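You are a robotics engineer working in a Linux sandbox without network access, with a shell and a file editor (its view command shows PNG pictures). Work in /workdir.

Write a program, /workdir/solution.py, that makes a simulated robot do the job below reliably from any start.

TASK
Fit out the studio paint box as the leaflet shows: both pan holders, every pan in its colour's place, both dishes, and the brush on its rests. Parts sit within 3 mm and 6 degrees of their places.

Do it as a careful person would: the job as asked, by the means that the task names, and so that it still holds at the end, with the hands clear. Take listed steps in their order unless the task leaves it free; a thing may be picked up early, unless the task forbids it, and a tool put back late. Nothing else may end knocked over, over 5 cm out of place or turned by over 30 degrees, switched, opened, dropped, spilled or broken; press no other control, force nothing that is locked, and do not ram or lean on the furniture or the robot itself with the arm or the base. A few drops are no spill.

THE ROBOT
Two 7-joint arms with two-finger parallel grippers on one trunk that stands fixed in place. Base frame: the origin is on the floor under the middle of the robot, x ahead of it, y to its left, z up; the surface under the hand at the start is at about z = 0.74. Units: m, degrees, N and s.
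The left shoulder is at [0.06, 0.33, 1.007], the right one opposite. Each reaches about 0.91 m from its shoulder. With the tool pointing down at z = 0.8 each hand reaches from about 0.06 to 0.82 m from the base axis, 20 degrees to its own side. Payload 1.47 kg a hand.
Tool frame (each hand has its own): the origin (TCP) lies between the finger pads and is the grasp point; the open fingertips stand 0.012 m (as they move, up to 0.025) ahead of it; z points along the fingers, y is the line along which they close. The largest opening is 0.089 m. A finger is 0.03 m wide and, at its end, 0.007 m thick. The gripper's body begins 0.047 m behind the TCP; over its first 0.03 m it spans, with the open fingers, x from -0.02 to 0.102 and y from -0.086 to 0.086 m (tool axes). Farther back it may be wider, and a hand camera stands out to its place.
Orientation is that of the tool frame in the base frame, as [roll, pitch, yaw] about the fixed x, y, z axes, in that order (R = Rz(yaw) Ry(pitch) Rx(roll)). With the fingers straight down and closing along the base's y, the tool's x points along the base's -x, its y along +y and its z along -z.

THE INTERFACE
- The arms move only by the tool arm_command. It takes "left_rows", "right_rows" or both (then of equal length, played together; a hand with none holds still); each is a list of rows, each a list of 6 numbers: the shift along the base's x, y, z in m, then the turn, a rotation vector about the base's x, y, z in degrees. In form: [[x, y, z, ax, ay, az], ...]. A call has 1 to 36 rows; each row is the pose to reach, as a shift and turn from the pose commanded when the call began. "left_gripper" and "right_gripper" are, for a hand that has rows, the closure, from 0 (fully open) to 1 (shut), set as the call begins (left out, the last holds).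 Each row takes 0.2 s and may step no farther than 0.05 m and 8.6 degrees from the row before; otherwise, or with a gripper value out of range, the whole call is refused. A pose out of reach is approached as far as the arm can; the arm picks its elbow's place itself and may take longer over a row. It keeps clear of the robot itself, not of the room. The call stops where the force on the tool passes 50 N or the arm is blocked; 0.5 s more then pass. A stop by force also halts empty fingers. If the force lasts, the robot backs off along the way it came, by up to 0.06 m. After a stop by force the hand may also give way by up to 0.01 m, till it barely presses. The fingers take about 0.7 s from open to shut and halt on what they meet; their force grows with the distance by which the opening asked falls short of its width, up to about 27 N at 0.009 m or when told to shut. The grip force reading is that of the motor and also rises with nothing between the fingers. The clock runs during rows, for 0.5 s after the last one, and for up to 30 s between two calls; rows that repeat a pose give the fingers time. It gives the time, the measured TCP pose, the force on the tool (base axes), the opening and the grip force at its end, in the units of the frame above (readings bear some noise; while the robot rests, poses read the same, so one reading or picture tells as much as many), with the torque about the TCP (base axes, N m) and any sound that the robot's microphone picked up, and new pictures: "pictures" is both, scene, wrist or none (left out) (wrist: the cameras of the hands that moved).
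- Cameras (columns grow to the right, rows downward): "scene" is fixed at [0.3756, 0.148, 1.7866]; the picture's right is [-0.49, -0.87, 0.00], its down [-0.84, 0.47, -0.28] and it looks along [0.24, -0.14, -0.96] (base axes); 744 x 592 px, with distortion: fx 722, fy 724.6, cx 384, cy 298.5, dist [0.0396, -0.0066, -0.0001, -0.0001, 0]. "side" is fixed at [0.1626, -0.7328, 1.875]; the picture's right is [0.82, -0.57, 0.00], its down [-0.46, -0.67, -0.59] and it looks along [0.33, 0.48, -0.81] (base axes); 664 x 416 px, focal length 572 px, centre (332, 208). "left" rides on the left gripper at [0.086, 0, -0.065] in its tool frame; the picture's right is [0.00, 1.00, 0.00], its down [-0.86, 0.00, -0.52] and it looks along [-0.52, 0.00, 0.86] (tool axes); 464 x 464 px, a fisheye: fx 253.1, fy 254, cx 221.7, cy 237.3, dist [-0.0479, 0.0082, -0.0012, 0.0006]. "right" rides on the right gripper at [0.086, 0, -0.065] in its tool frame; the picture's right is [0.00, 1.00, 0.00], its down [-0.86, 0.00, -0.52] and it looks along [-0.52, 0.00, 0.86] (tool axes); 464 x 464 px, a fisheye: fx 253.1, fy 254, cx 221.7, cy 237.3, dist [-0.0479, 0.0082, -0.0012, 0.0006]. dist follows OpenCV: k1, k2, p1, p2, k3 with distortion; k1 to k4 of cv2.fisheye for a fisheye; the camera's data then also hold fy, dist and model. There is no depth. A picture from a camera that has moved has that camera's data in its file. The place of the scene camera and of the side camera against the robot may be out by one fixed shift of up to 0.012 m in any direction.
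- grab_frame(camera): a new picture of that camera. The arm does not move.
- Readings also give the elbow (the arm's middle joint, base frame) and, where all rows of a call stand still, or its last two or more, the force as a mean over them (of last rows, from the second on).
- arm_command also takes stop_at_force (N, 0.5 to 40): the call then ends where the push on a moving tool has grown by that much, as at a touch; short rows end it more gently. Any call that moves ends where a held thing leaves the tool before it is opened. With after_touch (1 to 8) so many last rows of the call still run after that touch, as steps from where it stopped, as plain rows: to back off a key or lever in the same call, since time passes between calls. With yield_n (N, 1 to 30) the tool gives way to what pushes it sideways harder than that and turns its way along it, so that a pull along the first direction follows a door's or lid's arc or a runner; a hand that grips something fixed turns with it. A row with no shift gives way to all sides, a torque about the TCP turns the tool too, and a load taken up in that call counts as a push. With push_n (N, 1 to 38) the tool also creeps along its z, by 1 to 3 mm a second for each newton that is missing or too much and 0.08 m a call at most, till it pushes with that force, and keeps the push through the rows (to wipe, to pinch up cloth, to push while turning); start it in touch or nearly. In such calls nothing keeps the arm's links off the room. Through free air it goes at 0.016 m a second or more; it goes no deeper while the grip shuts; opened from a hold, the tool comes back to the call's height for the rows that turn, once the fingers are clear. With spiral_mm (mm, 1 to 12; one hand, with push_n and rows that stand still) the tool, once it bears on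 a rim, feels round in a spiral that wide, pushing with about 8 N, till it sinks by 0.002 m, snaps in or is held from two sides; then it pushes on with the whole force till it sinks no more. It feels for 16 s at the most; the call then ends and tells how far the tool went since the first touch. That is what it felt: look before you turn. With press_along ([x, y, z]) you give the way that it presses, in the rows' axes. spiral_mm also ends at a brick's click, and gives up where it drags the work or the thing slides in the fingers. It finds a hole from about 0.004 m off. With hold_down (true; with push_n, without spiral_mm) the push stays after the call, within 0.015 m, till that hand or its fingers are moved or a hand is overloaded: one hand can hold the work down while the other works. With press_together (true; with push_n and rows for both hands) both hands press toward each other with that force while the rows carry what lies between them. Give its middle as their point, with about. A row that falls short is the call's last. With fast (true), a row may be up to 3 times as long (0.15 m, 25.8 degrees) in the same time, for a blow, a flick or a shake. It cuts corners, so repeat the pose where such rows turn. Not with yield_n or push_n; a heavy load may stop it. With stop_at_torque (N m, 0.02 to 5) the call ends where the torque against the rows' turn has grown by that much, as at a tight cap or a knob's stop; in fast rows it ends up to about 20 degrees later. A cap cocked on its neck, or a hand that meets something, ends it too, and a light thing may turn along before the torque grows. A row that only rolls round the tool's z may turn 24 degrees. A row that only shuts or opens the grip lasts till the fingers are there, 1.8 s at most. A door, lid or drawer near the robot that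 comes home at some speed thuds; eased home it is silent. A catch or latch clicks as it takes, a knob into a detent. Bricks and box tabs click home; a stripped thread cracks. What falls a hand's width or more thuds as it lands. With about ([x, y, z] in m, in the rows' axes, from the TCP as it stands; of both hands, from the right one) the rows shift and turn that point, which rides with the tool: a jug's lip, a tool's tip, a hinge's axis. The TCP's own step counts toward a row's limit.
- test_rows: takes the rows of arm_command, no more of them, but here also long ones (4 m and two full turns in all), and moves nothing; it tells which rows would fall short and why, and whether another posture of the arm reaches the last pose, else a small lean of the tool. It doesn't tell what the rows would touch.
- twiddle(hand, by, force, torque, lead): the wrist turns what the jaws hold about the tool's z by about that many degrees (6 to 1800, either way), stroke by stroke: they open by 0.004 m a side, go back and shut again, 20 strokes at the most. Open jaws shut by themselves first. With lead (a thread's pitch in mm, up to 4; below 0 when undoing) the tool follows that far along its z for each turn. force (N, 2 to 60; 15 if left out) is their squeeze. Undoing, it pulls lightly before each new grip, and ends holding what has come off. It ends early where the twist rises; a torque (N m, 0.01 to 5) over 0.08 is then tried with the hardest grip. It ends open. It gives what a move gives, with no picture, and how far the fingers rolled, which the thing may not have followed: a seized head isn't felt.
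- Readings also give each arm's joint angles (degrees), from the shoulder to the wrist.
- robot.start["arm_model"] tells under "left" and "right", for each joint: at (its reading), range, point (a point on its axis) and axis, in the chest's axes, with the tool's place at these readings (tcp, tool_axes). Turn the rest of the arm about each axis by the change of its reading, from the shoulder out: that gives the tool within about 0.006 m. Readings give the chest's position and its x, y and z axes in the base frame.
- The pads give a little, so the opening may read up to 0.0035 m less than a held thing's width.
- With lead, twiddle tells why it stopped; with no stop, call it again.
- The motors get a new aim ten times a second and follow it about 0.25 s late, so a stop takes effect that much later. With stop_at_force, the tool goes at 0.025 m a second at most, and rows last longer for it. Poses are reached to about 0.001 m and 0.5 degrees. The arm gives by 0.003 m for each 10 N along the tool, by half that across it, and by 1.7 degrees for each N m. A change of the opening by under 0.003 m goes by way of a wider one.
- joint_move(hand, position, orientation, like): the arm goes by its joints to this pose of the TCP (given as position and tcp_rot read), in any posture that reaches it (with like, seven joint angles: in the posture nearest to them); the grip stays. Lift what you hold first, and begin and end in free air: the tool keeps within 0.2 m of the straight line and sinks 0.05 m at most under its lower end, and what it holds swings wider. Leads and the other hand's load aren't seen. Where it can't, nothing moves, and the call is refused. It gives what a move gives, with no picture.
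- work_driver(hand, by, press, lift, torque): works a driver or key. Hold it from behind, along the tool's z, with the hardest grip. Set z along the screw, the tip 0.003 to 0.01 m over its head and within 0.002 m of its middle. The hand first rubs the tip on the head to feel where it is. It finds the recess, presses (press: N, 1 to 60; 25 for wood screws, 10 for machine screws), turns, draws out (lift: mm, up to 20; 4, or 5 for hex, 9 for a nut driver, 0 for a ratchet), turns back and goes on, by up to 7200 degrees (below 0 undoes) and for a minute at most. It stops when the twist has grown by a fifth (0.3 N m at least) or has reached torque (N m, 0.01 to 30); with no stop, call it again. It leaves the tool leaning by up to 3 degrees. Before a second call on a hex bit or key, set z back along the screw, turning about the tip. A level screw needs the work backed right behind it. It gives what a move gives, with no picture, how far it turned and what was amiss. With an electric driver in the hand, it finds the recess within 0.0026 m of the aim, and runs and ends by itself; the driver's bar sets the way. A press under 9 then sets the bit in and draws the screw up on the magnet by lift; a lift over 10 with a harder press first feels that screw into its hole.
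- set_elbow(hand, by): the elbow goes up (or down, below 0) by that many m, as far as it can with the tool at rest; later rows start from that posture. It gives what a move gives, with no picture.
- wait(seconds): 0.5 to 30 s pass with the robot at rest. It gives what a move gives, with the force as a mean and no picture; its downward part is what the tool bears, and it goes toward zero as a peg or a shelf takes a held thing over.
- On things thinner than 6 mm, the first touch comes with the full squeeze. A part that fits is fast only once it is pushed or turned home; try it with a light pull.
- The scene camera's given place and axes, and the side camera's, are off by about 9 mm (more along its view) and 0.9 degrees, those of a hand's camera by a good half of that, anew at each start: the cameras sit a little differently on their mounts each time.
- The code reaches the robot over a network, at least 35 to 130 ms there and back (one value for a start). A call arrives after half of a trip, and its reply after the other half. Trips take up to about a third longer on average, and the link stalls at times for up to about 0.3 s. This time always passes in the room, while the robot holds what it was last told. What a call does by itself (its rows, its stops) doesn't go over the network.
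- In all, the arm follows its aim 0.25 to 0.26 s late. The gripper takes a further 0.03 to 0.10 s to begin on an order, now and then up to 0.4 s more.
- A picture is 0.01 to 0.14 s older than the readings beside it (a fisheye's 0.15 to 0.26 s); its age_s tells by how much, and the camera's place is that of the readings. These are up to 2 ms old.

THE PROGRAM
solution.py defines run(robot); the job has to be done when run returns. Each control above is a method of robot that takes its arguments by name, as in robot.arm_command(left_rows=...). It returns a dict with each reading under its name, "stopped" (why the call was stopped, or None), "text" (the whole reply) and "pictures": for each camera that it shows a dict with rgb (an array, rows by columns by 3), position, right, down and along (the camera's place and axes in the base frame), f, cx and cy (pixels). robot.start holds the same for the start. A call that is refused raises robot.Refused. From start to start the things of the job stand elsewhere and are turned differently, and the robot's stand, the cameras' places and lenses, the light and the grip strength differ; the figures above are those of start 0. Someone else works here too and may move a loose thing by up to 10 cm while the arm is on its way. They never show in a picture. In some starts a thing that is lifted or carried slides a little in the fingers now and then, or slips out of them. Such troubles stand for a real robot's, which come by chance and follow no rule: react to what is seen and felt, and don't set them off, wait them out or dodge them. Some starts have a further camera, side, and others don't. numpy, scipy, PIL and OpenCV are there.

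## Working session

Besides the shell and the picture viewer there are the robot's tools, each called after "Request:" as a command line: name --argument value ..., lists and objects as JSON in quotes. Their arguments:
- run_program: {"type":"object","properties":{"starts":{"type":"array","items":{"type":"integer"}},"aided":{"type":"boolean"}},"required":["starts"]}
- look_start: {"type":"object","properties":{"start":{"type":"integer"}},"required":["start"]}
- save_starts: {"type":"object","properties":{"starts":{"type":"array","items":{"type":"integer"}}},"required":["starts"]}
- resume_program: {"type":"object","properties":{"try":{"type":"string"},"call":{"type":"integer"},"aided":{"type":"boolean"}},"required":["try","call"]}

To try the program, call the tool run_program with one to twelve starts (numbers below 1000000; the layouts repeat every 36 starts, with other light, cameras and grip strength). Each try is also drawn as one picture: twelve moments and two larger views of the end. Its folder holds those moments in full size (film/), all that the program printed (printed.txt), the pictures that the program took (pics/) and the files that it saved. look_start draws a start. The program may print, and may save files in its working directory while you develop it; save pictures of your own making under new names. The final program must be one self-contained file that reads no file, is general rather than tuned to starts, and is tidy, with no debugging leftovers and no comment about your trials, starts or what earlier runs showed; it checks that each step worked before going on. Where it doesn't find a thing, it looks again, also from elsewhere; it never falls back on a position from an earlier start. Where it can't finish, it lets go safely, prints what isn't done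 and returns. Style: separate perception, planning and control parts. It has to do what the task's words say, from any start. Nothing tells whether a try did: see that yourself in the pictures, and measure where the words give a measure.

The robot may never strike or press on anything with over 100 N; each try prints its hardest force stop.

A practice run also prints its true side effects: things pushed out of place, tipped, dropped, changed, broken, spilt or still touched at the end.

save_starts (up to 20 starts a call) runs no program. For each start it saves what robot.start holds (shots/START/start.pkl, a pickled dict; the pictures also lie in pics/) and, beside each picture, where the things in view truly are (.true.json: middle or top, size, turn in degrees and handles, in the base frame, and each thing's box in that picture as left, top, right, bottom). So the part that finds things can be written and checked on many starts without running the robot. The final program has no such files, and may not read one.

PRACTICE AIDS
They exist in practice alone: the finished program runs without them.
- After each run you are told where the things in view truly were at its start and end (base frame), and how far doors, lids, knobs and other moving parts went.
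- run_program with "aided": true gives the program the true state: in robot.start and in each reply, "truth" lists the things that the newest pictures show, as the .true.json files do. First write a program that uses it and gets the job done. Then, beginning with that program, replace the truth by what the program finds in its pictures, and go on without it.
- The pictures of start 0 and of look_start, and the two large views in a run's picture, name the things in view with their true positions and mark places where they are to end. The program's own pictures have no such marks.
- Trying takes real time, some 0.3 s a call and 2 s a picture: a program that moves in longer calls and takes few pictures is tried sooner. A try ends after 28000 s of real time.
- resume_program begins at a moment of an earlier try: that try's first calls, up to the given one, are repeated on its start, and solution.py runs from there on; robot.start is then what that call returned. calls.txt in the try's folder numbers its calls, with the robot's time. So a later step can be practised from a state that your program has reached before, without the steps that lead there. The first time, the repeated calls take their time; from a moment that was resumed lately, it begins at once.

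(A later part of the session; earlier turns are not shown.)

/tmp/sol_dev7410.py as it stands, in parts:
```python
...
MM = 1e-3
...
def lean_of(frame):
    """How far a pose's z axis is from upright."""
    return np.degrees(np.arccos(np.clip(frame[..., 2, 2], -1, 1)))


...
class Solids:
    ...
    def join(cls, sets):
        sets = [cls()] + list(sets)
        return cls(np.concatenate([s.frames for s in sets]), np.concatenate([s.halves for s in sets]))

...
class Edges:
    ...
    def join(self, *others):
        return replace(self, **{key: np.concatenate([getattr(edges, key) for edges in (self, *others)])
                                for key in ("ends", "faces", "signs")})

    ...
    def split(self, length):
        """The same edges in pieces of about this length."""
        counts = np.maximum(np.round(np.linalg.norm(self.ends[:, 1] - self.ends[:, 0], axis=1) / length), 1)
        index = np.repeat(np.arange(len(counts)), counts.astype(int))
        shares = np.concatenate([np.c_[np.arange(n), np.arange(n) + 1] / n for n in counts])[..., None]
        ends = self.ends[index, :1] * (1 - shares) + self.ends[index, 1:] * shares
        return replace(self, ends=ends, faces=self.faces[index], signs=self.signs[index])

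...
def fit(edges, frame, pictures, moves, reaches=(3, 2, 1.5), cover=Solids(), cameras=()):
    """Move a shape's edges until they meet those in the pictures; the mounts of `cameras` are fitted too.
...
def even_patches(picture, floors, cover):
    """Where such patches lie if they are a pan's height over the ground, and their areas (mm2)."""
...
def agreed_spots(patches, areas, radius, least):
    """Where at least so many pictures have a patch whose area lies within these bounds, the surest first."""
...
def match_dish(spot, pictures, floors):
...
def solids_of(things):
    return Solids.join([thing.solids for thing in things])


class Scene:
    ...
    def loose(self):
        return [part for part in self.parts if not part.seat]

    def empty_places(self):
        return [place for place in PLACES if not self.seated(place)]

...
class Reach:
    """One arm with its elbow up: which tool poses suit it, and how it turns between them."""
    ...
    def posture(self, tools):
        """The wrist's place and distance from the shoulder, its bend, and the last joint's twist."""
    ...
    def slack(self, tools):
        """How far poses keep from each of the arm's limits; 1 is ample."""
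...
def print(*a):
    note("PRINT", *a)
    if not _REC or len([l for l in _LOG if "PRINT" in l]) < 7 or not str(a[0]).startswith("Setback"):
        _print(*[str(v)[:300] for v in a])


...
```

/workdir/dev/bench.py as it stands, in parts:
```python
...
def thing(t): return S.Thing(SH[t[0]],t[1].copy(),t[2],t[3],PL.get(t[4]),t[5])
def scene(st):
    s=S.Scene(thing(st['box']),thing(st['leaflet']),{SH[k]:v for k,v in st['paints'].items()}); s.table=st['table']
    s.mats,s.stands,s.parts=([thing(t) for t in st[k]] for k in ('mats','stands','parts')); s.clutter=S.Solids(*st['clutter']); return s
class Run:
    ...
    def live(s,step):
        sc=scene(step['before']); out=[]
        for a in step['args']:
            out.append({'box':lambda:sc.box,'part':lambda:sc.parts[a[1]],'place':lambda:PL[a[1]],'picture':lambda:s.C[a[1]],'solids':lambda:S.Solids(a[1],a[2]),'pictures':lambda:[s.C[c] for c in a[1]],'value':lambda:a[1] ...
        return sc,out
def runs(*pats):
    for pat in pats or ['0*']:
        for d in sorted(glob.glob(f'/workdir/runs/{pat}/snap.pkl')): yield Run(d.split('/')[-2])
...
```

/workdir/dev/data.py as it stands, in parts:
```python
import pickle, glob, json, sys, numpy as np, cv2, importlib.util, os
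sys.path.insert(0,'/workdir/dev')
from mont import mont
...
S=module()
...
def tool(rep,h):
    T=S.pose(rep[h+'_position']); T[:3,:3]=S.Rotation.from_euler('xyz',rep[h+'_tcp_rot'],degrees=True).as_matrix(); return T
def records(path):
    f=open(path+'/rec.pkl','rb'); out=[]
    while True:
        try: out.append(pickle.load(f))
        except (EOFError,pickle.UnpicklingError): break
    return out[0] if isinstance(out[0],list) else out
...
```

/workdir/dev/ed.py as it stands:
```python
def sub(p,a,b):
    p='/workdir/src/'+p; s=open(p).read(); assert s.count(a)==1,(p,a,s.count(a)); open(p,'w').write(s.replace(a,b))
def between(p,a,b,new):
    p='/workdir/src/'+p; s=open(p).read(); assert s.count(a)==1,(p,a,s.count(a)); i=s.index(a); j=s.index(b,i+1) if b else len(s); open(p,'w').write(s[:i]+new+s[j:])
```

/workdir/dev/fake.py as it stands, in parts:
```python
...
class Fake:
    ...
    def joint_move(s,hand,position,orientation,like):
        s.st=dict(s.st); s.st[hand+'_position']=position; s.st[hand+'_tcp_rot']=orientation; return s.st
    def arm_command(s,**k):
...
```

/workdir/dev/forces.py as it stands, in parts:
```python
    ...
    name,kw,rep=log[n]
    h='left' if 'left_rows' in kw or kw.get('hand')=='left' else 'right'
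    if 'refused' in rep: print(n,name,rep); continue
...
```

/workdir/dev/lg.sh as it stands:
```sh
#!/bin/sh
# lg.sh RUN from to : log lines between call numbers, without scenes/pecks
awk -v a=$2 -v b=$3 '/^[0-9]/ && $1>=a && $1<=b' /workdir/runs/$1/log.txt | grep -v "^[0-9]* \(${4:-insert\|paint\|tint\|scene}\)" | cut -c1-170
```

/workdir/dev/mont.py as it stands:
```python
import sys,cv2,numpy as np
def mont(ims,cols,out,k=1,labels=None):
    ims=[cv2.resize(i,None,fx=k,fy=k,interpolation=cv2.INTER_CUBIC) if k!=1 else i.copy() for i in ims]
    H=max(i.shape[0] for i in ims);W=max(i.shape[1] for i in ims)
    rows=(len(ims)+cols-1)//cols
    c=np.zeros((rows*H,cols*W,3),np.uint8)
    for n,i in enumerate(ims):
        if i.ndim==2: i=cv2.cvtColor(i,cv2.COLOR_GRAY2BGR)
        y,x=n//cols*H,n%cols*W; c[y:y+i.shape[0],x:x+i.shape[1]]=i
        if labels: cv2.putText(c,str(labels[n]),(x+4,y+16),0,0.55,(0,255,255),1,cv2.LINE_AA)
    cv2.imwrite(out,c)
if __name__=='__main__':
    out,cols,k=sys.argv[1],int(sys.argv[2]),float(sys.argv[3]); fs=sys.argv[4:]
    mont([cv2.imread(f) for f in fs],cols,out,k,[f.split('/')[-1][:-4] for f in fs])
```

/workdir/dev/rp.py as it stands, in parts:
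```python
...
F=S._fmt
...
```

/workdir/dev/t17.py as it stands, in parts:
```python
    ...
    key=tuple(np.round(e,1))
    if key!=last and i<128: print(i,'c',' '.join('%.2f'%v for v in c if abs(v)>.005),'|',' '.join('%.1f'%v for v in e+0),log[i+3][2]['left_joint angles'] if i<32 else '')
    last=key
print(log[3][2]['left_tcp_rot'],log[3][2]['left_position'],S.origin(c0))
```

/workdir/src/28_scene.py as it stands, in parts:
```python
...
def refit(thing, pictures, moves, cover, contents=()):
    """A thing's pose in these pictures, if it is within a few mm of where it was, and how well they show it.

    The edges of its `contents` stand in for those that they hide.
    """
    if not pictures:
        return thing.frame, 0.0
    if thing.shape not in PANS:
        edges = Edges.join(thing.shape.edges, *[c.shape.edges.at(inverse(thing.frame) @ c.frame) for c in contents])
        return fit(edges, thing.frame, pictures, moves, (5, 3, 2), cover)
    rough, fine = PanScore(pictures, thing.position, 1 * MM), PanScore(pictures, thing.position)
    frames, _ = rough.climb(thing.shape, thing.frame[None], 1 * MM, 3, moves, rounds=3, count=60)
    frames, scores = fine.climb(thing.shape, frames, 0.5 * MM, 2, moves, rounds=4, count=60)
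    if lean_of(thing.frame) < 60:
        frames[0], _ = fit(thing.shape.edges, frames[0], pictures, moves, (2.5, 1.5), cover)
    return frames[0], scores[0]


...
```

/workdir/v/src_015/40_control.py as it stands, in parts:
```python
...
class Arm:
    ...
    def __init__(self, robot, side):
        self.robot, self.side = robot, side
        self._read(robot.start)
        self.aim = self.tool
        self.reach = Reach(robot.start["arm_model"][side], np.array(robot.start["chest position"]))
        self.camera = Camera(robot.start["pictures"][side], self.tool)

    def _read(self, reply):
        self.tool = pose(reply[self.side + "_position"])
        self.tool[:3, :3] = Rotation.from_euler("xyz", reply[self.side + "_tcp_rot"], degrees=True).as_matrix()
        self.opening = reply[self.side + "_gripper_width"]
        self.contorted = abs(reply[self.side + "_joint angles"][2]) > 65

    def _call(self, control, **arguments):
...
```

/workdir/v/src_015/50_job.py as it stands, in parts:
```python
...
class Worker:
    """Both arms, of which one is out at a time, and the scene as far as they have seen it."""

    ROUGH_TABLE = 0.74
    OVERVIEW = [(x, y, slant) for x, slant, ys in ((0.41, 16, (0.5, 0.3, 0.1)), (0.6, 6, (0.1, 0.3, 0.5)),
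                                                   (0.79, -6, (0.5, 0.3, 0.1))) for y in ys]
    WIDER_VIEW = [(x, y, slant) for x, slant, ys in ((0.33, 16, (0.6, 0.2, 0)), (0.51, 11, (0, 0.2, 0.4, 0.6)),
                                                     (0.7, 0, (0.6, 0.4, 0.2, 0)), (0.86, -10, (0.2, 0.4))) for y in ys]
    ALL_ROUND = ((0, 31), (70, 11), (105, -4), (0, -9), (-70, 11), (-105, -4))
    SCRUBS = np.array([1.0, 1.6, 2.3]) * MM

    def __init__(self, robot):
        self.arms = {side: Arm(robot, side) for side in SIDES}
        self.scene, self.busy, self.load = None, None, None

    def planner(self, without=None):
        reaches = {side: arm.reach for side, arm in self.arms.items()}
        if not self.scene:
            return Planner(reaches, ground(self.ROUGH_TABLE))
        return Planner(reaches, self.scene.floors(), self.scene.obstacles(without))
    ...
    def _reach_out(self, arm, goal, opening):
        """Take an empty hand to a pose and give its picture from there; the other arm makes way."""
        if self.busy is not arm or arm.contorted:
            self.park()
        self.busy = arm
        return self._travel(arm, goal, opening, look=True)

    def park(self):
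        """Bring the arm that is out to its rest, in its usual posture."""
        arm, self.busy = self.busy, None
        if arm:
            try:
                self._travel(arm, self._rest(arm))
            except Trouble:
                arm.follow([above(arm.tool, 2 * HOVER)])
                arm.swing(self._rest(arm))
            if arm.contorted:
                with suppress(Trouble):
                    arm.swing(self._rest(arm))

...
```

```bash
cd /workdir && python - <<'EOF'
import sys; sys.path.insert(0,'/workdir/dev')
from ed import *
sub('28_scene.py','''    if lean_of(thing.frame) < 60:
        frames[0], _ = fit(thing.shape.edges, frames[0], pictures, moves, (2.5, 1.5), cover)
    return frames[0], scores[0]
''','''    by_paint, share = fit(thing.shape.edges, frames[0], pictures, moves, (2.5, 1.5), cover)
    return by_paint if share > 0.45 and lean_of(thing.frame) < 60 else frames[0], scores[0]
''')
from data import *
log=records('runs/015_start16')
st=log[0][2]
R=S.Reach(st['arm_model']['left'],np.array(st['chest position']))
for n in range(167,180):
    name,kw,rep=log[n]
    rows=kw.get('left_rows') or kw.get('right_rows')
    print(n,name,{k:v for k,v in kw.items() if 'rows' not in k},rows and len(rows),rows and np.round(rows[-1],3),rep['left_position'],rep['left_tcp_rot'],rep['left_joint angles'],rep['stopped'])
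    T=tool(rep,'left'); print('    ',[np.round(v,3) for v in R.posture(T)[1:]],R.slack(T).round(1))
print(log[171][2]['text'][:600]); print(log[172][2]['text'][:600])
EOF
```

```text
167 arm_command {'pictures': 'none'} 16 [-3.46e-01 -4.29e-01  1.50e-01 -9.60e-02 -6.70e-02 -1.10e+02] [0.3305, 0.4798, 0.9798] [-180.0, -0.1, 20.0] [43.5, -62.4, -51.2, 140.5, -43.7, 89.7, 33.8] None
     [np.float64(0.32), np.float64(68.076), np.float64(-9.001)] [21.2  3.   4.5  4.3  4.4  3.5 15.2]
168 arm_command {'pictures': 'wrist', 'left_gripper': 0.5053571428571428} 13 [ 0.326 -0.255 -0.157 -5.334 17.219 -5.29 ] [0.6553, 0.2257, 0.8236] [180.0, 17.7, 14.5] [157.1, -65.1, -120.4, 63.3, -41.1, 90.2, 42.5] None
     [np.float64(0.605), np.float64(81.401), np.float64(19.965)] [ 2.2 10.1  5.6  3.9  4.7 11.6 10.1]
169 arm_command {'stop_at_force': 3.0} 6 [-1.000e-03 -1.000e-03 -4.300e-02 -1.600e-02  5.800e-02  1.682e+00] [0.6547, 0.2247, 0.7797] [-179.8, 18.1, 16.4] [157.1, -68.6, -121.9, 64.6, -42.7, 86.1, 44.3] None
     [np.float64(0.602), np.float64(76.81), np.float64(21.064)] [ 2.5 10.   5.2  3.9  4.7 11.6 10.1]
170 arm_command {'left_gripper': 1.0} 1 [ 0.  0.  0. -0.  0.  0.] [0.655, 0.2246, 0.7807] [-179.8, 18.0, 16.3] [157.1, -68.5, -121.8, 64.7, -42.7, 86.1, 44.4] None
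     [np.float64(0.602), np.float64(76.822), np.float64(21.022)] [ 2.5 10.   5.2  3.9  4.7 11.6 10.1]
171 arm_command {'pictures': 'wrist'} 14 [ 2.1000e-02 -2.9500e-01  5.3000e-02 -1.3000e-02 -8.0000e-02  7.3564e+01] [0.6744, -0.0419, 0.8325] [179.1, 17.0, 82.3] [175.1, -83.8, -92.8, 55.7, -71.3, 79.0, 132.2] None
     [np.float64(0.617), np.float64(60.513), np.float64(100.948)] [ 1.5 10.4  3.9  1.2  4.  12.1  4.8]
172 arm_command {'pictures': 'none'} 11 [-1.9000e-02  2.6600e-01 -9.0000e-03 -7.8000e-02  1.5320e+00 -6.6327e+01] [0.6748, -0.04, 0.8476] [179.2, 16.9, 82.4] [175.4, -82.4, -92.4, 54.9, -70.4, 80.4, 132.0] None
     [np.float64(0.618), np.float64(62.345), np.float64(101.506)] [ 1.4 10.4  4.   1.2  4.  12.1  4.8]
173 arm_command {'stop_at_force': 3.0} 20 [ 0.    0.   -0.15  0.   -0.   -0.  ] [0.6743, -0.0392, 0.7997] [179.2, 17.0, 82.4] [174.3, -86.0, -94.8, 57.2, -72.0, 76.0, 132.0] stopped in row 7 (left hand): the force on the tool changed by as much as was asked; the commanded pose now lies on the row's line, as far along as the tool got
     [np.float64(0.614), np.float64(57.084), np.float64(99.599)] [ 1.7 10.3  3.6  1.3  4.  12.1  4.8]
174 arm_command {'left_gripper': 0.5675} 1 [ 0.  0.  0.  0.  0. -0.] [0.6743, -0.0392, 0.7996] [179.2, 17.0, 82.4] [174.3, -86.0, -94.8, 57.2, -72.0, 76.0, 132.0] None
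     [np.float64(0.614), np.float64(57.074), np.float64(99.596)] [ 1.7 10.3  3.6  1.3  4.  12.1  4.8]
175 arm_command {'pictures': 'none'} 4 [-0.     0.001  0.043 -0.064  0.009 -0.   ] [0.674, -0.0391, 0.8429] [179.2, 17.0, 82.3] [174.9, -82.4, -93.3, 55.8, -69.9, 79.5, 132.1] None
     [np.float64(0.616), np.float64(61.57), np.float64(101.028)] [ 1.5 10.4  4.   1.2  4.  12.1  4.8]
176 arm_command {'pictures': 'none'} 15 [ -0.344   0.519   0.137  14.446 -10.548 -62.02 ] [0.329, 0.4813, 0.9802] [179.9, 0.0, 20.4] [69.6, -93.3, -49.0, 136.7, -59.8, 119.3, 53.6] None
     [np.float64(0.32), np.float64(68.295), np.float64(-9.07)] [21.2  3.   4.5  4.3  4.4  3.5 15.2]
177 arm_command {'pictures': 'wrist', 'left_gripper': 0.3} 5 [ 0.065  0.02  -0.063  0.409 -0.913  5.833] [0.3947, 0.5011, 0.9163] [-179.9, -1.0, 25.9] [73.9, -94.8, -62.1, 133.9, -74.3, 112.7, 55.6] None
     [np.float64(0.334), np.float64(52.459), np.float64(-1.082)] [20.3  3.3  3.2  4.6  4.4  5.1 15.6]
178 arm_command {'pictures': 'wrist', 'left_gripper': 0.3} 7 [ 2.0000e-03 -1.9200e-01  0.0000e+00 -2.0000e-02 -4.0000e-03 -3.0792e+01] [0.3964, 0.3076, 0.9169] [-179.8, -1.0, -4.4] [96.3, -90.1, -61.5, 141.0, -68.1, 107.2, 56.2] None
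     [np.float64(0.3), np.float64(53.745), np.float64(-0.363)] [22.6  2.5  3.3  4.6  4.4  5.2 11.8]
179 arm_command {'pictures': 'wrist', 'left_gripper': 0.3} 7 [ 5.0000e-03 -1.9500e-01  0.0000e+00 -3.8000e-02  1.3000e-02 -2.8507e+01] [0.4024, 0.1136, 0.9166] [179.8, -1.0, -33.3] [131.0, -81.3, -68.2, 129.3, -69.8, 100.1, 50.7] None
     [np.float64(0.36), np.float64(52.327), np.float64(-1.296)] [18.6  4.   3.2  4.6  4.4  5.3  7.9]
time_s: 485.6
left_position: [0.6744, -0.0419, 0.8325]
left_tcp_rot: [179.1, 17.0, 82.3]
left_ft_force: [-1.7, -1.5, 0.7]
left_moment: [0.01, 0.0, 0.0]
left_gripper_width: 0.0302
left_finger_force: 27.8
left_joint angles: [175.1, -83.8, -92.8, 55.7, -71.3, 79.0, 132.2]
left_elbow: [0.3556, 0.3015, 1.036]
left hand out of reach, approached as far as the arm can: row 11 (row 11: joint 1 at its end (1 is at the shoulder); short by 0.018 m and 4.0 degrees)
right_position: [0.3301, -0.4797, 0.98]
right_tcp_rot: [179.7, 0.2, -19.9]
right_ft_force: [-0.3, -0.1, 0.1]
right_moment: [0.0, 0.01, 0.02]
ri
time_s: 486.4
left_position: [0.6748, -0.04, 0.8476]
left_tcp_rot: [179.2, 16.9, 82.4]
left_ft_force: [0.2, 0.0, -0.6]
left_moment: [-0.01, 0.0, -0.02]
left_gripper_width: 0.0302
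left_finger_force: 28.2
left_joint angles: [175.4, -82.4, -92.4, 54.9, -70.4, 80.4, 132.0]
left_elbow: [0.356, 0.3016, 1.0445]
left hand out of reach, approached as far as the arm can: row 1 (row 1: joint 1 at its end (1 is at the shoulder); short by 0.026 m and 0.0 degrees)
right_position: [0.3301, -0.4797, 0.9801]
right_tcp_rot: [179.7, 0.2, -19.9]
right_ft_force: [0.1, 0.4, -0.2]
right_moment: [0.01, 0.01, 0.02]
ri
```

```bash
cd /workdir && python - <<'EOF'
import sys; sys.path.insert(0,'/workdir/dev')
from data import *
for d in sorted(glob.glob('runs/015_*')):
    log=records(d); out=[]
    J=np.array([[rep[h+'_joint angles'] for h in S.SIDES] for _,_,rep in log if 'left_joint angles' in rep])
    sw=[n for n,(a,_,_) in enumerate(log) if a=='joint_move']
    print(d,len(log),'swings',sw,'|q3|>45',(np.abs(J[:,:,2])>45).sum(0),'>65',(np.abs(J[:,:,2])>65).sum(0),'>90',(np.abs(J[:,:,2])>90).sum(0),'q1 range',J[3:,:,0].min(0),J[3:,:,0].max(0))
m=log[0][2]['arm_model']['left']; print(m['range'],m['at'])
log=records('runs/015_start16')
for n in list(range(1,20))+list(range(136,169,2)):
    rep=log[n][2]; print(n,log[n][0],np.round(rep['left_position'],2),rep['left_joint angles'],np.round(rep['left_elbow'],2))
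EOF
```

```text
runs/015_start0 562 swings [1, 2, 264] |q3|>45 [26 15] >65 [9 4] >90 [9 2] q1 range [-147.2 -101.3] [78.5 72.7]
runs/015_start14 506 swings [1, 2, 386, 438] |q3|>45 [ 6 16] >65 [3 4] >90 [1 1] q1 range [-137.7 -144.1] [64.9 59.6]
runs/015_start16 546 swings [1, 2, 538] |q3|>45 [220  33] >65 [63  1] >90 [16  1] q1 range [-21.5 -28.3] [175.4 121.4]
runs/015_start22 540 swings [1, 2, 194, 229, 388, 503] |q3|>45 [ 17 101] >65 [ 2 14] >90 [0 5] q1 range [ -77.6 -155.1] [ 71. 133.]
runs/015_start26 497 swings [1, 2, 114, 127, 383, 396] |q3|>45 [26 71] >65 [ 6 23] >90 [ 3 21] q1 range [-150.5 -154.5] [117.3 122.5]
runs/015_start4 556 swings [1, 2, 326, 366, 541] |q3|>45 [114  54] >65 [20 11] >90 [12  5] q1 range [ -52. -150.] [162.1  66.9]
runs/015_start8 381 swings [1, 2, 264, 309] |q3|>45 [91 34] >65 [8 2] >90 [8 2] q1 range [ -34.5 -150.6] [165.6  96.1]
runs/015_start9 405 swings [1, 2, 149, 168] |q3|>45 [22  5] >65 [2 1] >90 [1 1] q1 range [ -24.6 -150.3] [110.7  45.4]
[[-175.0, 175.0], [-116.0, 118.0], [-175.0, 175.0], [-3.0, 181.0], [-175.0, 175.0], [-95.0, 178.0], [-175.0, 175.0]] [39.74, -12.98, -13.62, 120.8, -3.19, 71.85, -152.53]
1 joint_move [0.33 0.48 0.98] [-11.2, -34.0, -15.1, 144.4, -8.9, 68.9, -0.7] [-0.06  0.32  1.28]
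2 joint_move [0.33 0.48 0.98] [-11.2, -34.0, -15.1, 144.3, -8.9, 68.9, -0.8] [-0.06  0.32  1.28]
3 arm_command [0.39 0.49 0.9 ] [-9.6, -15.7, -15.8, 143.7, -5.6, 50.7, 4.8] [0.03 0.34 1.3 ]
4 arm_command [0.39 0.3  0.9 ] [6.7, -22.8, -1.9, 150.5, -0.7, 51.4, 0.7] [-0.01  0.34  1.3 ]
5 arm_command [0.39 0.11 0.9 ] [21.5, -9.6, 11.5, 138.3, 2.4, 49.9, -1.9] [0.06 0.32 1.3 ]
6 arm_command [0.56 0.12 0.9 ] [16.0, 10.8, 7.2, 118.8, -1.8, 39.5, 1.2] [0.16 0.29 1.28]
7 arm_command [0.55 0.3  0.9 ] [5.4, 2.6, -2.1, 129.4, -0.2, 37.0, 0.1] [0.13 0.33 1.3 ]
8 arm_command [0.55 0.49 0.9 ] [-5.7, 7.1, -12.1, 123.9, 2.5, 38.2, -2.1] [0.15 0.35 1.29]
9 arm_command [0.71 0.48 0.89] [-6.0, 29.6, -8.0, 97.8, 7.0, 32.0, -4.4] [0.25 0.36 1.24]
10 arm_command [0.71 0.3  0.89] [5.2, 26.1, -3.1, 103.1, 2.5, 30.0, -1.7] [0.24 0.32 1.25]
11 arm_command [0.71 0.12 0.89] [16.2, 32.4, 1.7, 93.3, -2.0, 33.4, 1.6] [0.25 0.27 1.23]
12 arm_command [0.33 0.48 0.98] [-11.6, -34.2, -15.0, 144.7, -8.8, 68.7, -0.8] [-0.06  0.32  1.28]
13 arm_command [0.33 0.48 0.98] [-11.5, -34.1, -14.9, 144.6, -8.8, 68.7, -0.7] [-0.06  0.32  1.28]
14 arm_command [0.33 0.48 0.98] [-11.5, -34.1, -14.9, 144.6, -8.8, 68.7, -0.8] [-0.06  0.32  1.28]
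15 arm_command [0.33 0.48 0.98] [-11.5, -34.1, -14.9, 144.6, -8.8, 68.7, -0.8] [-0.06  0.32  1.28]
16 arm_command [0.33 0.48 0.98] [-11.5, -34.1, -14.9, 144.6, -8.8, 68.7, -0.7] [-0.06  0.32  1.28]
17 arm_command [0.33 0.48 0.98] [-11.5, -34.1, -14.9, 144.6, -8.8, 68.7, -0.7] [-0.06  0.32  1.28]
18 arm_command [0.33 0.48 0.98] [-11.5, -34.1, -14.9, 144.6, -8.8, 68.7, -0.8] [-0.06  0.32  1.28]
19 arm_command [0.33 0.48 0.98] [-11.5, -34.1, -14.9, 144.6, -8.8, 68.7, -0.7] [-0.06  0.32  1.28]
136 arm_command [0.68 0.29 0.86] [33.4, 46.9, -32.6, 76.0, 0.3, 68.4, -75.4] [0.28 0.22 1.18]
138 arm_command [0.67 0.3  0.86] [28.5, 42.2, -45.2, 89.6, 56.6, 71.6, 61.7] [0.28 0.26 1.2 ]
140 arm_command [0.68 0.3  0.77] [7.0, 46.4, -18.5, 87.1, 51.1, 61.9, -123.5] [0.31 0.32 1.17]
142 arm_command [ 0.4  -0.01  0.81] [78.9, 36.0, -30.6, 99.6, -1.7, 71.9, -39.4] [0.13 0.13 1.22]
144 arm_command [ 0.4  -0.01  0.77] [78.3, 40.8, -29.8, 100.1, 0.5, 67.0, -39.5] [0.13 0.12 1.2 ]
146 arm_command [ 0.4  -0.01  0.81] [78.9, 36.2, -30.5, 99.5, -1.5, 71.7, -39.4] [0.13 0.13 1.22]
148 arm_command [0.39 0.02 0.85] [75.8, 14.6, -34.1, 119.8, 9.5, 57.3, -7.9] [0.12 0.23 1.28]
150 arm_command [0.33 0.48 0.98] [43.6, -62.7, -51.3, 140.5, -43.8, 89.8, 33.8] [-0.09  0.53  1.17]
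152 arm_command [0.33 0.48 0.98] [43.6, -62.5, -51.2, 140.5, -43.7, 89.8, 33.9] [-0.09  0.53  1.17]
154 arm_command [0.33 0.48 0.98] [43.6, -62.5, -51.2, 140.5, -43.7, 89.8, 33.9] [-0.09  0.53  1.17]
156 arm_command [0.33 0.48 0.98] [43.5, -62.5, -51.2, 140.5, -43.7, 89.7, 33.9] [-0.09  0.53  1.17]
158 arm_command [0.33 0.48 0.98] [43.5, -62.5, -51.2, 140.5, -43.7, 89.8, 33.9] [-0.09  0.53  1.17]
160 arm_command [0.33 0.48 0.98] [43.5, -62.4, -51.2, 140.5, -43.7, 89.7, 33.9] [-0.09  0.53  1.17]
162 arm_command [0.33 0.48 0.98] [43.5, -62.4, -51.2, 140.5, -43.7, 89.7, 33.9] [-0.09  0.53  1.17]
164 arm_command [0.33 0.48 0.98] [43.5, -62.4, -51.2, 140.5, -43.7, 89.7, 33.9] [-0.09  0.53  1.17]
166 arm_command [0.33 0.48 0.98] [43.5, -62.4, -51.2, 140.5, -43.7, 89.7, 33.9] [-0.09  0.53  1.17]
168 arm_command [0.66 0.23 0.82] [157.1, -65.1, -120.4, 63.3, -41.1, 90.2, 42.5] [0.33 0.4  1.11]
```

```bash
cd /workdir && cat > solution.py <<'EOF'
import numpy as np
def run(robot):
    def show(tag, r):
        print(tag, r["time_s"], r["left_position"], r["left_tcp_rot"], r["left_joint angles"], r["left_elbow"], r["stopped"], [l for l in r["text"].split("\n") if ":" not in l[:22]][:2])
    r = robot.joint_move(hand="left", position=[0.33, 0.48, 0.98], orientation=[180, 0, 20], like=[43.5, -62.4, -51.2, 140.5, -43.7, 89.7, 33.8]); show("a", r)
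    r = robot.set_elbow(hand="left", by=0.3); show("a up", r)
    r = robot.joint_move(hand="left", position=[0.655, 0.2257, 0.92], orientation=[180, 17.7, 14.5], like=[157, -65, -120, 63, -41, 90, 42]); show("b", r)
    r = robot.set_elbow(hand="left", by=0.3); show("b up", r)
    rows = [[0.02 * k / 12, -0.295 * k / 12, 0, 0, 0, 73 * k / 12] for k in range(1, 13)]
    r = robot.arm_command(left_rows=rows); show("b moved", r)
    r = robot.joint_move(hand="left", position=[0.4, 0.0, 0.92], orientation=[180, 0, -40], like=[79, 36, -40, 99, -2, 72, -39]); show("c", r)
    r = robot.set_elbow(hand="left", by=0.3); show("c up", r)
    r = robot.set_elbow(hand="left", by=0.3); show("c up", r)
EOF
```

```text
(no output)
```

Request:
run_program --starts '[16]'

```text
start 16: the program ran to its end; ended at 19 s after 8 calls; force stops 0; side effects: none; picture: runs/016_start16/film.png
truly, at the start (base frame, m): studio paint box middle [0.62, -0.1, 0.755], turned -90.0 degrees; full pan holder middle [0.728, 0.162, 0.77], turned -90.0 degrees; yellow full pan middle [0.677, 0.292, 0.749], turned -86.0 degrees; orange full pan middle [0.497, 0.059, 0.745], turned -178.0 degrees; red full pan middle [0.653, 0.224, 0.754], turned 15.0 degrees; pink full pan middle [0.518, 0.259, 0.745], turned -178.0 degrees; purple full pan middle [0.597, 0.029, 0.749], turned -104.0 degrees; blue full pan middle [0.78, -0.001, 0.745], turned 151.0 degrees; green full pan middle [0.664, 0.324, 0.745], turned -62.0 degrees; half pan holder middle [0.79, 0.162, 0.77], turned -90.0 degrees; cream half pan middle [0.72, -0.45, 0.754], turned -140.0 degrees; gold half pan middle [0.586, -0.266, 0.754], turned 10.0 degrees; brown half pan middle [0.565, -0.35, 0.745], turned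 165.0 degrees; green half pan middle [0.682, -0.413, 0.754], turned -116.0 degrees; teal half pan middle [0.77, -0.486, 0.754], turned 49.0 degrees; blue half pan middle [0.782, -0.121, 0.745], turned -43.0 degrees
truly, at the end (base frame, m): studio paint box middle [0.62, -0.1, 0.755], turned -90.0 degrees; full pan holder middle [0.728, 0.162, 0.77], turned -90.0 degrees; yellow full pan middle [0.677, 0.292, 0.749], turned -86.0 degrees; orange full pan middle [0.497, 0.059, 0.745], turned -178.0 degrees; red full pan middle [0.653, 0.224, 0.754], turned 15.0 degrees; pink full pan middle [0.518, 0.259, 0.745], turned -178.0 degrees; purple full pan middle [0.597, 0.029, 0.749], turned -104.0 degrees; blue full pan middle [0.78, -0.001, 0.745], turned 151.0 degrees; green full pan middle [0.664, 0.324, 0.745], turned -62.0 degrees; half pan holder middle [0.79, 0.162, 0.77], turned -90.0 degrees; cream half pan middle [0.72, -0.45, 0.754], turned -140.0 degrees; gold half pan middle [0.586, -0.266, 0.754], turned 10.0 degrees; brown half pan middle [0.565, -0.35, 0.745], turned 165.0 degrees; green half pan middle [0.682, -0.413, 0.754], turned -116.0 degrees; teal half pan middle [0.77, -0.486, 0.754], turned 49.0 degrees; blue half pan middle [0.782, -0.121, 0.745], turned -43.0 degrees
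a 4.1 [0.3299, 0.4798, 0.9797] [179.9, -0.1, 19.9] [40.1, -59.2, -50.1, 141.1, -41.3, 86.9, 31.1] [-0.0939, 0.5142, 1.1844] None []
a up 5.8 [0.3302, 0.4796, 0.9795] [179.9, -0.1, 19.8] [-23.3, -32.8, -4.9, 144.6, -2.7, 68.2, -6.6] [-0.0479, 0.2892, 1.2803] None ['left hand out of reach, approached as far as the arm can: row 1']
b 10.2 [0.655, 0.2251, 0.9194] [-180.0, 17.7, 14.3] [160.3, -61.0, -116.1, 53.0, -40.1, 102.5, 41.6] [0.326, 0.3777, 1.1276] None []
b up 11.6 [0.6547, 0.2255, 0.92] [179.9, 17.7, 14.4] [174.5, -48.7, -155.0, 55.0, -10.1, 95.1, 29.1] [0.3124, 0.3328, 1.1652] None ['left hand out of reach, approached as far as the arm can: row 1']
b moved 14.2 [0.6707, -0.0081, 0.9199] [179.8, 17.7, 72.4] [175.1, -75.2, -92.4, 49.3, -61.6, 89.3, 118.4] [0.3454, 0.3023, 1.0785] None ['left hand out of reach, approached as far as the arm can: row 10 (row 10: joint 1 at its end (1 is at the shoulder); short by 0.013 m and 3.0 degrees)', "left joints allow a turn about the tool's z of: [290.0, -50.0]"]
c 17.4 [0.3996, 0.0003, 0.9197] [179.7, 0.1, -40.1] [88.0, 5.1, -44.9, 120.7, 4.7, 55.8, 0.5] [0.0973, 0.2673, 1.2936] None []
c up 18.3 [0.3998, 0.0006, 0.9204] [179.7, 0.0, -40.0] [88.0, 5.0, -44.9, 120.7, 4.7, 55.8, 0.5] [0.0983, 0.27, 1.2958] None ['left hand out of reach, approached as far as the arm can: row 1']
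c up 19.1 [0.3998, 0.0006, 0.9204] [179.7, 0.0, -40.0] [88.0, 5.1, -44.9, 120.7, 4.7, 55.8, 0.5] [0.1009, 0.2671, 1.294] None ['left hand out of reach, approached as far as the arm can: row 1']
```

```bash
cd /workdir && python - <<'EOF'
import sys; sys.path.insert(0,'/workdir/dev')
from ed import *
sub('40_control.py','''        self.contorted = abs(reply[self.side + "_joint angles"][2]) > 65
''','''        self.swivel = abs(reply[self.side + "_joint angles"][2])
''')
sub('50_job.py','''        if self.busy is not arm or arm.contorted:
''','''        if self.busy is not arm or arm.swivel > self.MOST_SWIVEL:
''')
sub('50_job.py','''            if arm.contorted:
''','''            if arm.swivel > self.MOST_SWIVEL / 2:
''')
sub('50_job.py','''    SCRUBS = np.array([1.0, 1.6, 2.3]) * MM
''','''    SCRUBS = np.array([1.0, 1.6, 2.3]) * MM
    MOST_SWIVEL = 65.0
''')
EOF
cd dev; cat > t44.py <<'EOF'
# dishes in recorded update steps
from bench import *
om=S.match_dish
for R in runs(*sys.argv[1:]):
    for st in R.steps:
        if st['kind']!='update' or st['args'][1:] and st['args'][1][1]: continue
        sc,a=R.live(st); P=a[0]; aft=scene(st['after']); sc=aft; dishes=[p for p in aft.loose() if p.shape is S.DISH]
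        if not any(p.shape is S.DISH for p in sc.empty_places()): continue
        floors=sc.floors(); cover=S.solids_of([sc.leaflet]+[p for p in sc.parts if p.seat or p.shape in S.HOLDERS or p.shape is S.BRUSH])
        patches=[S.even_patches(p,floors,cover) for p in P]
        sp2=S.agreed_spots(patches,(500,2600),16e-3,2); sp1=S.agreed_spots(patches,(500,2600),16e-3,1)
        res=[(S.match_dish(s,P,floors),any(np.allclose(s,t) for t in sp2)) for s in sp1]
        print(R.name,st['call'],len(P),len(sp2),len(sp1),' '.join(('' if two else '(1)')+F(d)[6:-1] for d,two in res if d.quality>.36),flush=True)
EOF
python t44.py '015_*' | cut -c1-220
```

```text
015_start0 34 30 6 12 516.5,-127.2,743.5 y5 l0 q0.37 488.2,-278.8,749.7 y2 l0 q0.58 511.2,-383.5,750.3 y1 l0 q0.56
015_start0 96 18 4 16 488.3,-278.8,749.6 y-10 l0 q0.59 511.5,-383.4,749.6 y-1 l0 q0.61
015_start0 250 18 2 11 511.2,-383.6,750.0 y-5 l0 q0.60 488.1,-279.0,749.5 y5 l0 q0.58
015_start0 309 18 2 8 488.2,-278.7,749.8 y-15 l0 q0.59 511.3,-383.3,750.1 y-4 l0 q0.56
015_start0 334 18 2 7 488.1,-278.6,749.5 y-13 l0 q0.59 511.2,-383.3,750.1 y0 l0 q0.57
015_start0 377 18 2 9 511.3,-383.6,749.6 y-8 l0 q0.57 488.2,-278.9,749.6 y2 l0 q0.58
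015_start0 403 18 2 13 488.2,-279.0,750.0 y-2 l0 q0.58 511.2,-383.5,750.4 y-2 l0 q0.56 (1)488.2,-279.0,750.0 y-8 l0 q0.58
015_start14 34 30 5 13 734.1,-212.8,759.8 y-1 l0 q0.72 497.3,-226.8,750.8 y-1 l0 q0.61
015_start14 96 18 7 15 734.1,-212.9,759.6 y-5 l0 q0.70 497.4,-227.0,750.7 y-1 l0 q0.62 (1)497.2,-227.1,750.3 y-13 l0 q0.62
015_start14 319 18 4 11 497.2,-227.1,750.6 y-10 l0 q0.64 734.0,-212.9,759.5 y-7 l0 q0.71
015_start14 344 18 4 12 734.0,-212.9,759.5 y-6 l0 q0.71 497.3,-227.3,750.7 y-2 l0 q0.64 (1)497.3,-227.3,750.7 y-5 l0 q0.64
015_start14 369 18 5 10 733.9,-212.9,759.2 y-13 l0 q0.71 497.1,-227.2,750.3 y10 l0 q0.65 (1)497.1,-227.2,750.3 y-18 l0 q0.63
015_start16 34 30 5 15 710.6,-346.8,759.4 y-8 l0 q0.76 869.2,-383.3,751.0 y-9 l0 q0.63
015_start16 75 18 3 10 710.8,-347.0,759.8 y-2 l0 q0.77 868.9,-383.1,750.8 y-6 l0 q0.64
015_start16 135 18 3 13 710.8,-347.0,759.4 y-3 l0 q0.76 869.3,-383.2,750.7 y-2 l0 q0.65
015_start16 201 18 4 19 710.9,-347.0,759.5 y3 l0 q0.77 869.5,-383.2,750.2 y0 l0 q0.63
015_start16 433 18 3 9 710.7,-347.1,759.6 y-11 l0 q0.77 869.0,-383.2,750.9 y5 l0 q0.63
015_start22 34 30 7 16 391.9,-269.0,750.1 y-0 l0 q0.53 694.2,-363.5,759.6 y-4 l0 q0.74 (1)391.8,-268.9,750.1 y-0 l0 q0.53
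015_start22 83 18 6 19 392.0,-268.9,750.1 y-4 l0 q0.55 694.2,-363.4,759.5 y-10 l0 q0.74 (1)392.0,-268.8,750.1 y5 l0 q0.55
015_start22 224 18 3 12 392.2,-269.0,750.1 y1 l0 q0.55 694.1,-363.6,759.5 y0 l0 q0.75 (1)392.2,-269.0,750.1 y5 l0 q0.55
015_start26 34 30 8 14 640.2,-252.5,758.8 y-8 l0 q0.76 875.9,-381.8,750.4 y-6 l0 q0.65
015_start26 83 18 3 15 640.2,-252.5,759.0 y-17 l0 q0.75 875.6,-381.2,750.5 y1 l0 q0.64
015_start26 292 18 3 8 688.4,-281.6,758.9 y4 l0 q0.78 875.9,-381.7,750.1 y-12 l0 q0.65
015_start26 334 18 2 9 688.4,-281.6,759.1 y6 l0 q0.77 876.0,-381.3,750.5 y4 l0 q0.64
015_start26 356 18 3 7 688.4,-281.5,758.7 y-10 l0 q0.77 876.2,-381.6,749.9 y-6 l0 q0.64
015_start26 379 18 2 10 688.4,-281.6,758.7 y4 l0 q0.77 875.9,-381.8,750.2 y-4 l0 q0.65
015_start26 405 18 2 10 688.3,-281.4,759.2 y-8 l0 q0.77 875.8,-381.5,750.5 y-2 l0 q0.66
015_start4 34 30 6 12 579.1,-268.2,759.1 y-11 l0 q0.70 383.4,-30.8,744.1 y-3 l0 q0.36 670.5,-172.9,749.4 y-6 l0 q0.69
015_start4 94 18 4 10 579.3,-268.6,758.8 y-12 l0 q0.66 670.3,-173.0,749.9 y-2 l0 q0.70
015_start4 133 18 4 10 579.3,-268.5,758.6 y-8 l0 q0.65 670.5,-173.1,749.8 y-8 l0 q0.70
015_start4 446 18 3 8 579.2,-268.5,759.0 y-0 l0 q0.64 670.4,-172.9,749.7 y-2 l0 q0.70
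015_start8 34 30 7 12 726.3,51.7,749.9 y7 l0 q0.68 713.8,-34.1,755.5 y-1 l17 q0.74 509.5,27.7,744.5 y9 l0 q0.37
015_start8 84 18 4 16 726.4,51.8,749.7 y-4 l0 q0.65 713.9,-33.7,755.1 y6 l17 q0.72
015_start9 34 30 6 15 434.1,9.6,744.4 y13 l0 q0.38 544.2,-267.6,759.6 y-17 l0 q0.70 382.4,-250.8,751.0 y0 l0 q0.57 (1)382.5,-250.9,751.0 y-11 l0 q0.58
015_start9 82 18 5 16 544.4,-267.6,760.0 y-1 l0 q0.66 (1)382.4,-250.9,750.8 y-7 l0 q0.53 (1)382.5,-251.0,751.0 y6 l0 q0.52 (1)544.3,-267.6,759.9 y-0 l0 q0.66 (1)382.5,-251.0,751.0 y-15 l0 q0.51
015_start9 163 18 3 9 544.3,-267.5,760.0 y-9 l0 q0.67 (1)382.1,-250.8,750.5 y-3 l0 q0.52
```

```bash
cd /workdir && sh dev/lg.sh 015_start8 270 380 | grep -v "confirm.*pan" | head -50; sed -n '/^84 scene/,/missing/p' runs/015_start8/log.txt | grep -i "dish\|missing"; sh dev/lg.sh 015_start22 180 201; sh dev/lg.sh 015_start26 255 272;  sh dev/lg.sh 015_start26 305 314
```

```text
271 again <dish 713.9,-33.7,755.1 y6 l17 q0.72> <dish 714.1,-33.8,756.1 y1 l16 q0.73>
271 carry left <dish 714.1,-33.8,756.1 y1 l16 q0.73> -> aside[370.0 0.0 751.0|0.0 0.0 36.9] w54/68 lean12 cost0.37 tip[ 0.  0. -1.]
273 track dish [-0.0 -0.2 0.0|0.0 -0.0 2.3] 0.75
275 held [1.5 0.0 1.2|0.0 0.1 -0.0] 53.30
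283 again <dish 370.1,0.3,750.5 y37 l0 q0.73> <dish 369.8,1.2,750.2 y-9 l0 q0.80>
283 carry left <dish 369.8,1.2,750.2 y-9 l0 q0.80> -> dish 2 w54/68 lean0 cost0.11 tip[ 0. -0. -1.]
284 track dish [-0.3 -0.2 0.0|0.0 0.0 -0.4] 0.82
286 held [-1.1 -0.0 -0.7|-0.0 0.0 0.0] 53.70
287 track box [0.0 1.0 0.0|0.0 0.0 0.0] 0.69
291 track box [0.1 0.2 0.0|0.0 0.0 0.1] 0.68
291 confirm dish 2 True 1 [0.4 0.3 0.0|0.0 0.0 -0.3] 0.88
295 again <brush 731.7,-161.9,759.7 y-90 l0 q0.86> <brush 731.6,-160.7,760.7 y-90 l0 q0.85>
295 carry right <brush 731.6,-160.7,760.7 y-90 l0 q0.85> -> brush w10/24 lean0 cost0.39 tip[ 0.  0. -4.]
296 track brush [0.1 0.6 0.0|0.0 0.0 0.0] 0.74
298 held [-0.8 0.0 -0.0|0.0 0.3 0.0] 9.90
299 track box [-0.3 -1.2 0.0|0.0 0.0 0.1] 0.89
302 scrub [-0.2 -0.6 -1.9|0.2 0.0 0.2]
304 track box [0.1 0.4 0.0|0.0 0.0 -0.1] 0.72
304 confirm brush False 1 [2.7 -0.4 0.0|0.0 0.0 -0.3] 0.70
307 proud brush 1.60 0.09 [-1.4 0.1 1.0|1.8 -0.5 0.0]
307 confirm brush True 3 [1.8 -0.6 0.0|0.0 0.0 -0.2] 0.49
307 PRINT Setback: no way was found to fill dish 1.
355 box box [-0.2 0.2 0.0|0.0 0.0 -0.1] 0.77
355 confirm dish 2 True 5 [-0.8 0.3 0.0|0.0 0.0 -1.1] 0.87
355 confirm brush True 5 [1.1 -0.4 0.0|0.0 0.0 -0.1] 0.68
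358 again <dish 745.6,104.3,750.3 y-3 l0 q0.74> <dish 745.6,104.3,750.3 y-9 l0 q0.71>
358 carry left <dish 745.6,104.3,750.3 y-9 l0 q0.71> -> dish 1 w54/68 lean10 cost0.30 tip[ 0. -0. -1.]
359 track dish [0.1 0.3 0.0|0.0 0.0 -0.5] 0.90
361 held [-1.4 -0.0 0.9|-0.0 -0.3 0.0] 52.30
362 track box [0.1 -0.1 0.0|0.0 0.0 -0.0] 0.72
366 track box [-0.1 -0.0 0.0|0.0 0.0 -0.1] 0.72
366 confirm dish 1 True 1 [0.2 0.6 0.0|0.0 0.0 -0.4] 0.88
379 box box [0.0 0.1 0.0|0.0 0.0 0.2] 0.72
379 proud full pan holder 0.92 -0.00 [-0.1 -0.0 0.7|0.4 -0.0 -0.0]
379 proud half pan holder 1.00 -0.00 [-0.1 0.1 0.8|-0.4 0.1 -0.0]
379 proud full pan 1.24 0.00 [0.2 -0.0 0.9|0.8 0.7 -0.2]
379 proud full pan 1.60 0.00 [0.2 -0.2 1.3|-0.3 1.2 -0.1]
379 proud full pan 1.67 0.02 [0.1 -0.0 1.5|0.2 0.7 -0.1]
379 proud full pan 1.96 0.00 [-0.0 -0.2 1.7|-0.9 0.1 -0.1]
379 proud full pan 1.84 0.04 [-0.1 -0.1 1.6|0.1 -1.0 -0.1]
379 proud full pan 1.88 0.02 [-0.3 0.0 1.6|0.3 -1.4 -0.1]
379 proud full pan 1.44 0.00 [-0.2 -0.1 1.1|-0.1 -1.8 -0.1]
379 proud half pan 1.05 0.01 [0.1 0.1 0.6|1.5 1.3 -0.3]
379 proud half pan 3.13 0.01 [-0.9 0.1 0.9|1.3 13.5 -0.2]
379 proud half pan 1.83 0.02 [-0.1 -0.2 1.2|-2.7 1.0 0.0]
379 proud half pan 2.09 0.01 [0.2 -0.1 1.1|-2.2 -4.3 -0.2]
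379 proud half pan 1.69 0.01 [0.0 0.1 1.4|-1.3 -0.6 -0.4]
379 proud half pan 1.73 0.03 [-0.2 -0.2 1.4|-1.9 -0.1 -0.2]
379 proud half pan 1.76 0.00 [0.0 -0.1 1.1|-1.1 -3.4 -0.2]
379 proud half pan 1.55 0.02 [-0.1 -0.0 1.0|-1.0 -2.6 -0.1]
   dish 2 <dish 713.9,-33.7,755.1 y6 l17 q0.72>
   dish 1 <dish 726.4,51.8,749.7 y-4 l0 q0.65>
   missing [] clutter 76
181 track half pan holder [-0.2 0.1 0.0|0.0 0.0 0.1] 0.94
181 confirm half pan 1 True 1 [-0.3 0.1 0.0|0.0 0.0 -0.0] 0.54
184 again <half pan 764.2,-235.0,750.7 y77 l42 q0.61> <half pan 764.5,-235.0,748.4 y76 l40 q0.57>
184 carry right <half pan 764.5,-235.0,748.4 y76 l40 q0.57> -> aside[310.0 30.0 749.6|24.2 22.4 83.5] w16/30 lean2 cost1.81 tip[-3.  -0.   1.5]
185 track half pan [-0.5 -0.1 0.0|-0.0 -0.0 1.5] 0.62
187 held [-0.5 0.0 -0.5|0.0 -0.2 0.0] 16.20
197 again <half pan 310.3,29.8,747.7 y86 l30 q0.57> <half pan 310.5,30.0,744.3 y85 l0 q0.59>
197 carry left <half pan 310.5,30.0,744.3 y85 l0 q0.59> -> half pan 2 w19/33 lean0 cost0.11 tip[-3.  0.  0.]
199 track half pan [0.4 0.8 0.0|0.0 0.0 0.7] 0.50
201 held [-0.6 0.0 0.2|0.0 0.1 -0.0] 0.10
201 PRINT Setback: the fingers do not hold the half pan as they should.
255 track half pan holder [0.5 0.2 0.0|0.0 0.0 0.1] 0.91
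255 confirm half pan 2 True 1 [-0.1 0.2 0.0|0.0 0.0 0.0] 0.46
255 carry right <half pan 571.3,-260.9,752.6 y165 l0 q0.69> -> half pan 3 w19/33 lean0 cost0.11 tip[-3.  0.  0.]
256 track half pan [-1.0 0.4 0.0|0.0 0.0 1.1] 0.72
258 held [-0.1 -0.0 -0.2|-0.0 0.1 0.0] 18.70
259 track half pan holder [-0.2 0.1 0.0|0.0 0.0 -0.0] 0.94
263 track half pan holder [-0.3 0.1 0.0|0.0 0.0 0.0] 0.91
263 confirm half pan 3 True 1 [0.2 -0.1 0.0|0.0 0.0 0.5] 0.65
263 carry right <half pan 354.7,-290.6,743.6 y76 l0 q0.66> -> half pan 4 w19/33 lean6 cost0.24 tip[ 6. -0.  0.]
264 track half pan [-0.3 -0.4 0.0|0.0 0.0 0.4] 0.54
266 held [-0.3 0.0 0.6|0.0 -0.1 -0.0] 18.60
267 track half pan holder [-0.2 1.0 0.0|0.0 0.0 0.1] 0.75
271 track half pan holder [0.6 -0.1 0.0|0.0 0.0 0.0] 0.79
271 confirm half pan 4 True 1 [1.4 0.5 0.0|0.0 0.0 0.6] 0.55
271 carry right <half pan 845.7,-302.7,743.6 y56 l0 q0.74> -> aside[400.0 0.0 746.7|11.1 12.1 -84.4] w19/33 lean36 cost2.86 tip[9. 0. 0.]
271 PRINT Setback: the right arm has no free route.
305 track half pan [-0.0 -0.8 0.0|0.0 0.0 -0.7] 0.55
307 held [-0.7 0.0 0.1|0.0 0.3 0.0] 19.40
308 track half pan holder [-0.3 -0.6 0.0|0.0 0.0 -0.1] 0.89
312 track half pan holder [0.7 0.4 0.0|0.0 0.0 0.2] 0.88
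312 confirm half pan 5 True 1 [-0.5 0.1 0.0|0.0 0.0 -0.2] 0.46
312 carry right <half pan 568.8,-462.7,743.6 y154 l0 q0.71> -> aside[400.0 0.0 744.8|0.0 0.0 -85.0] w16/34 lean0 cost2.53 tip[12.  -0.  -1.5]
313 track half pan [0.2 1.7 0.0|0.0 0.0 -5.3] 0.26
313 PRINT Setback: the half pan is not where it was seen.
```

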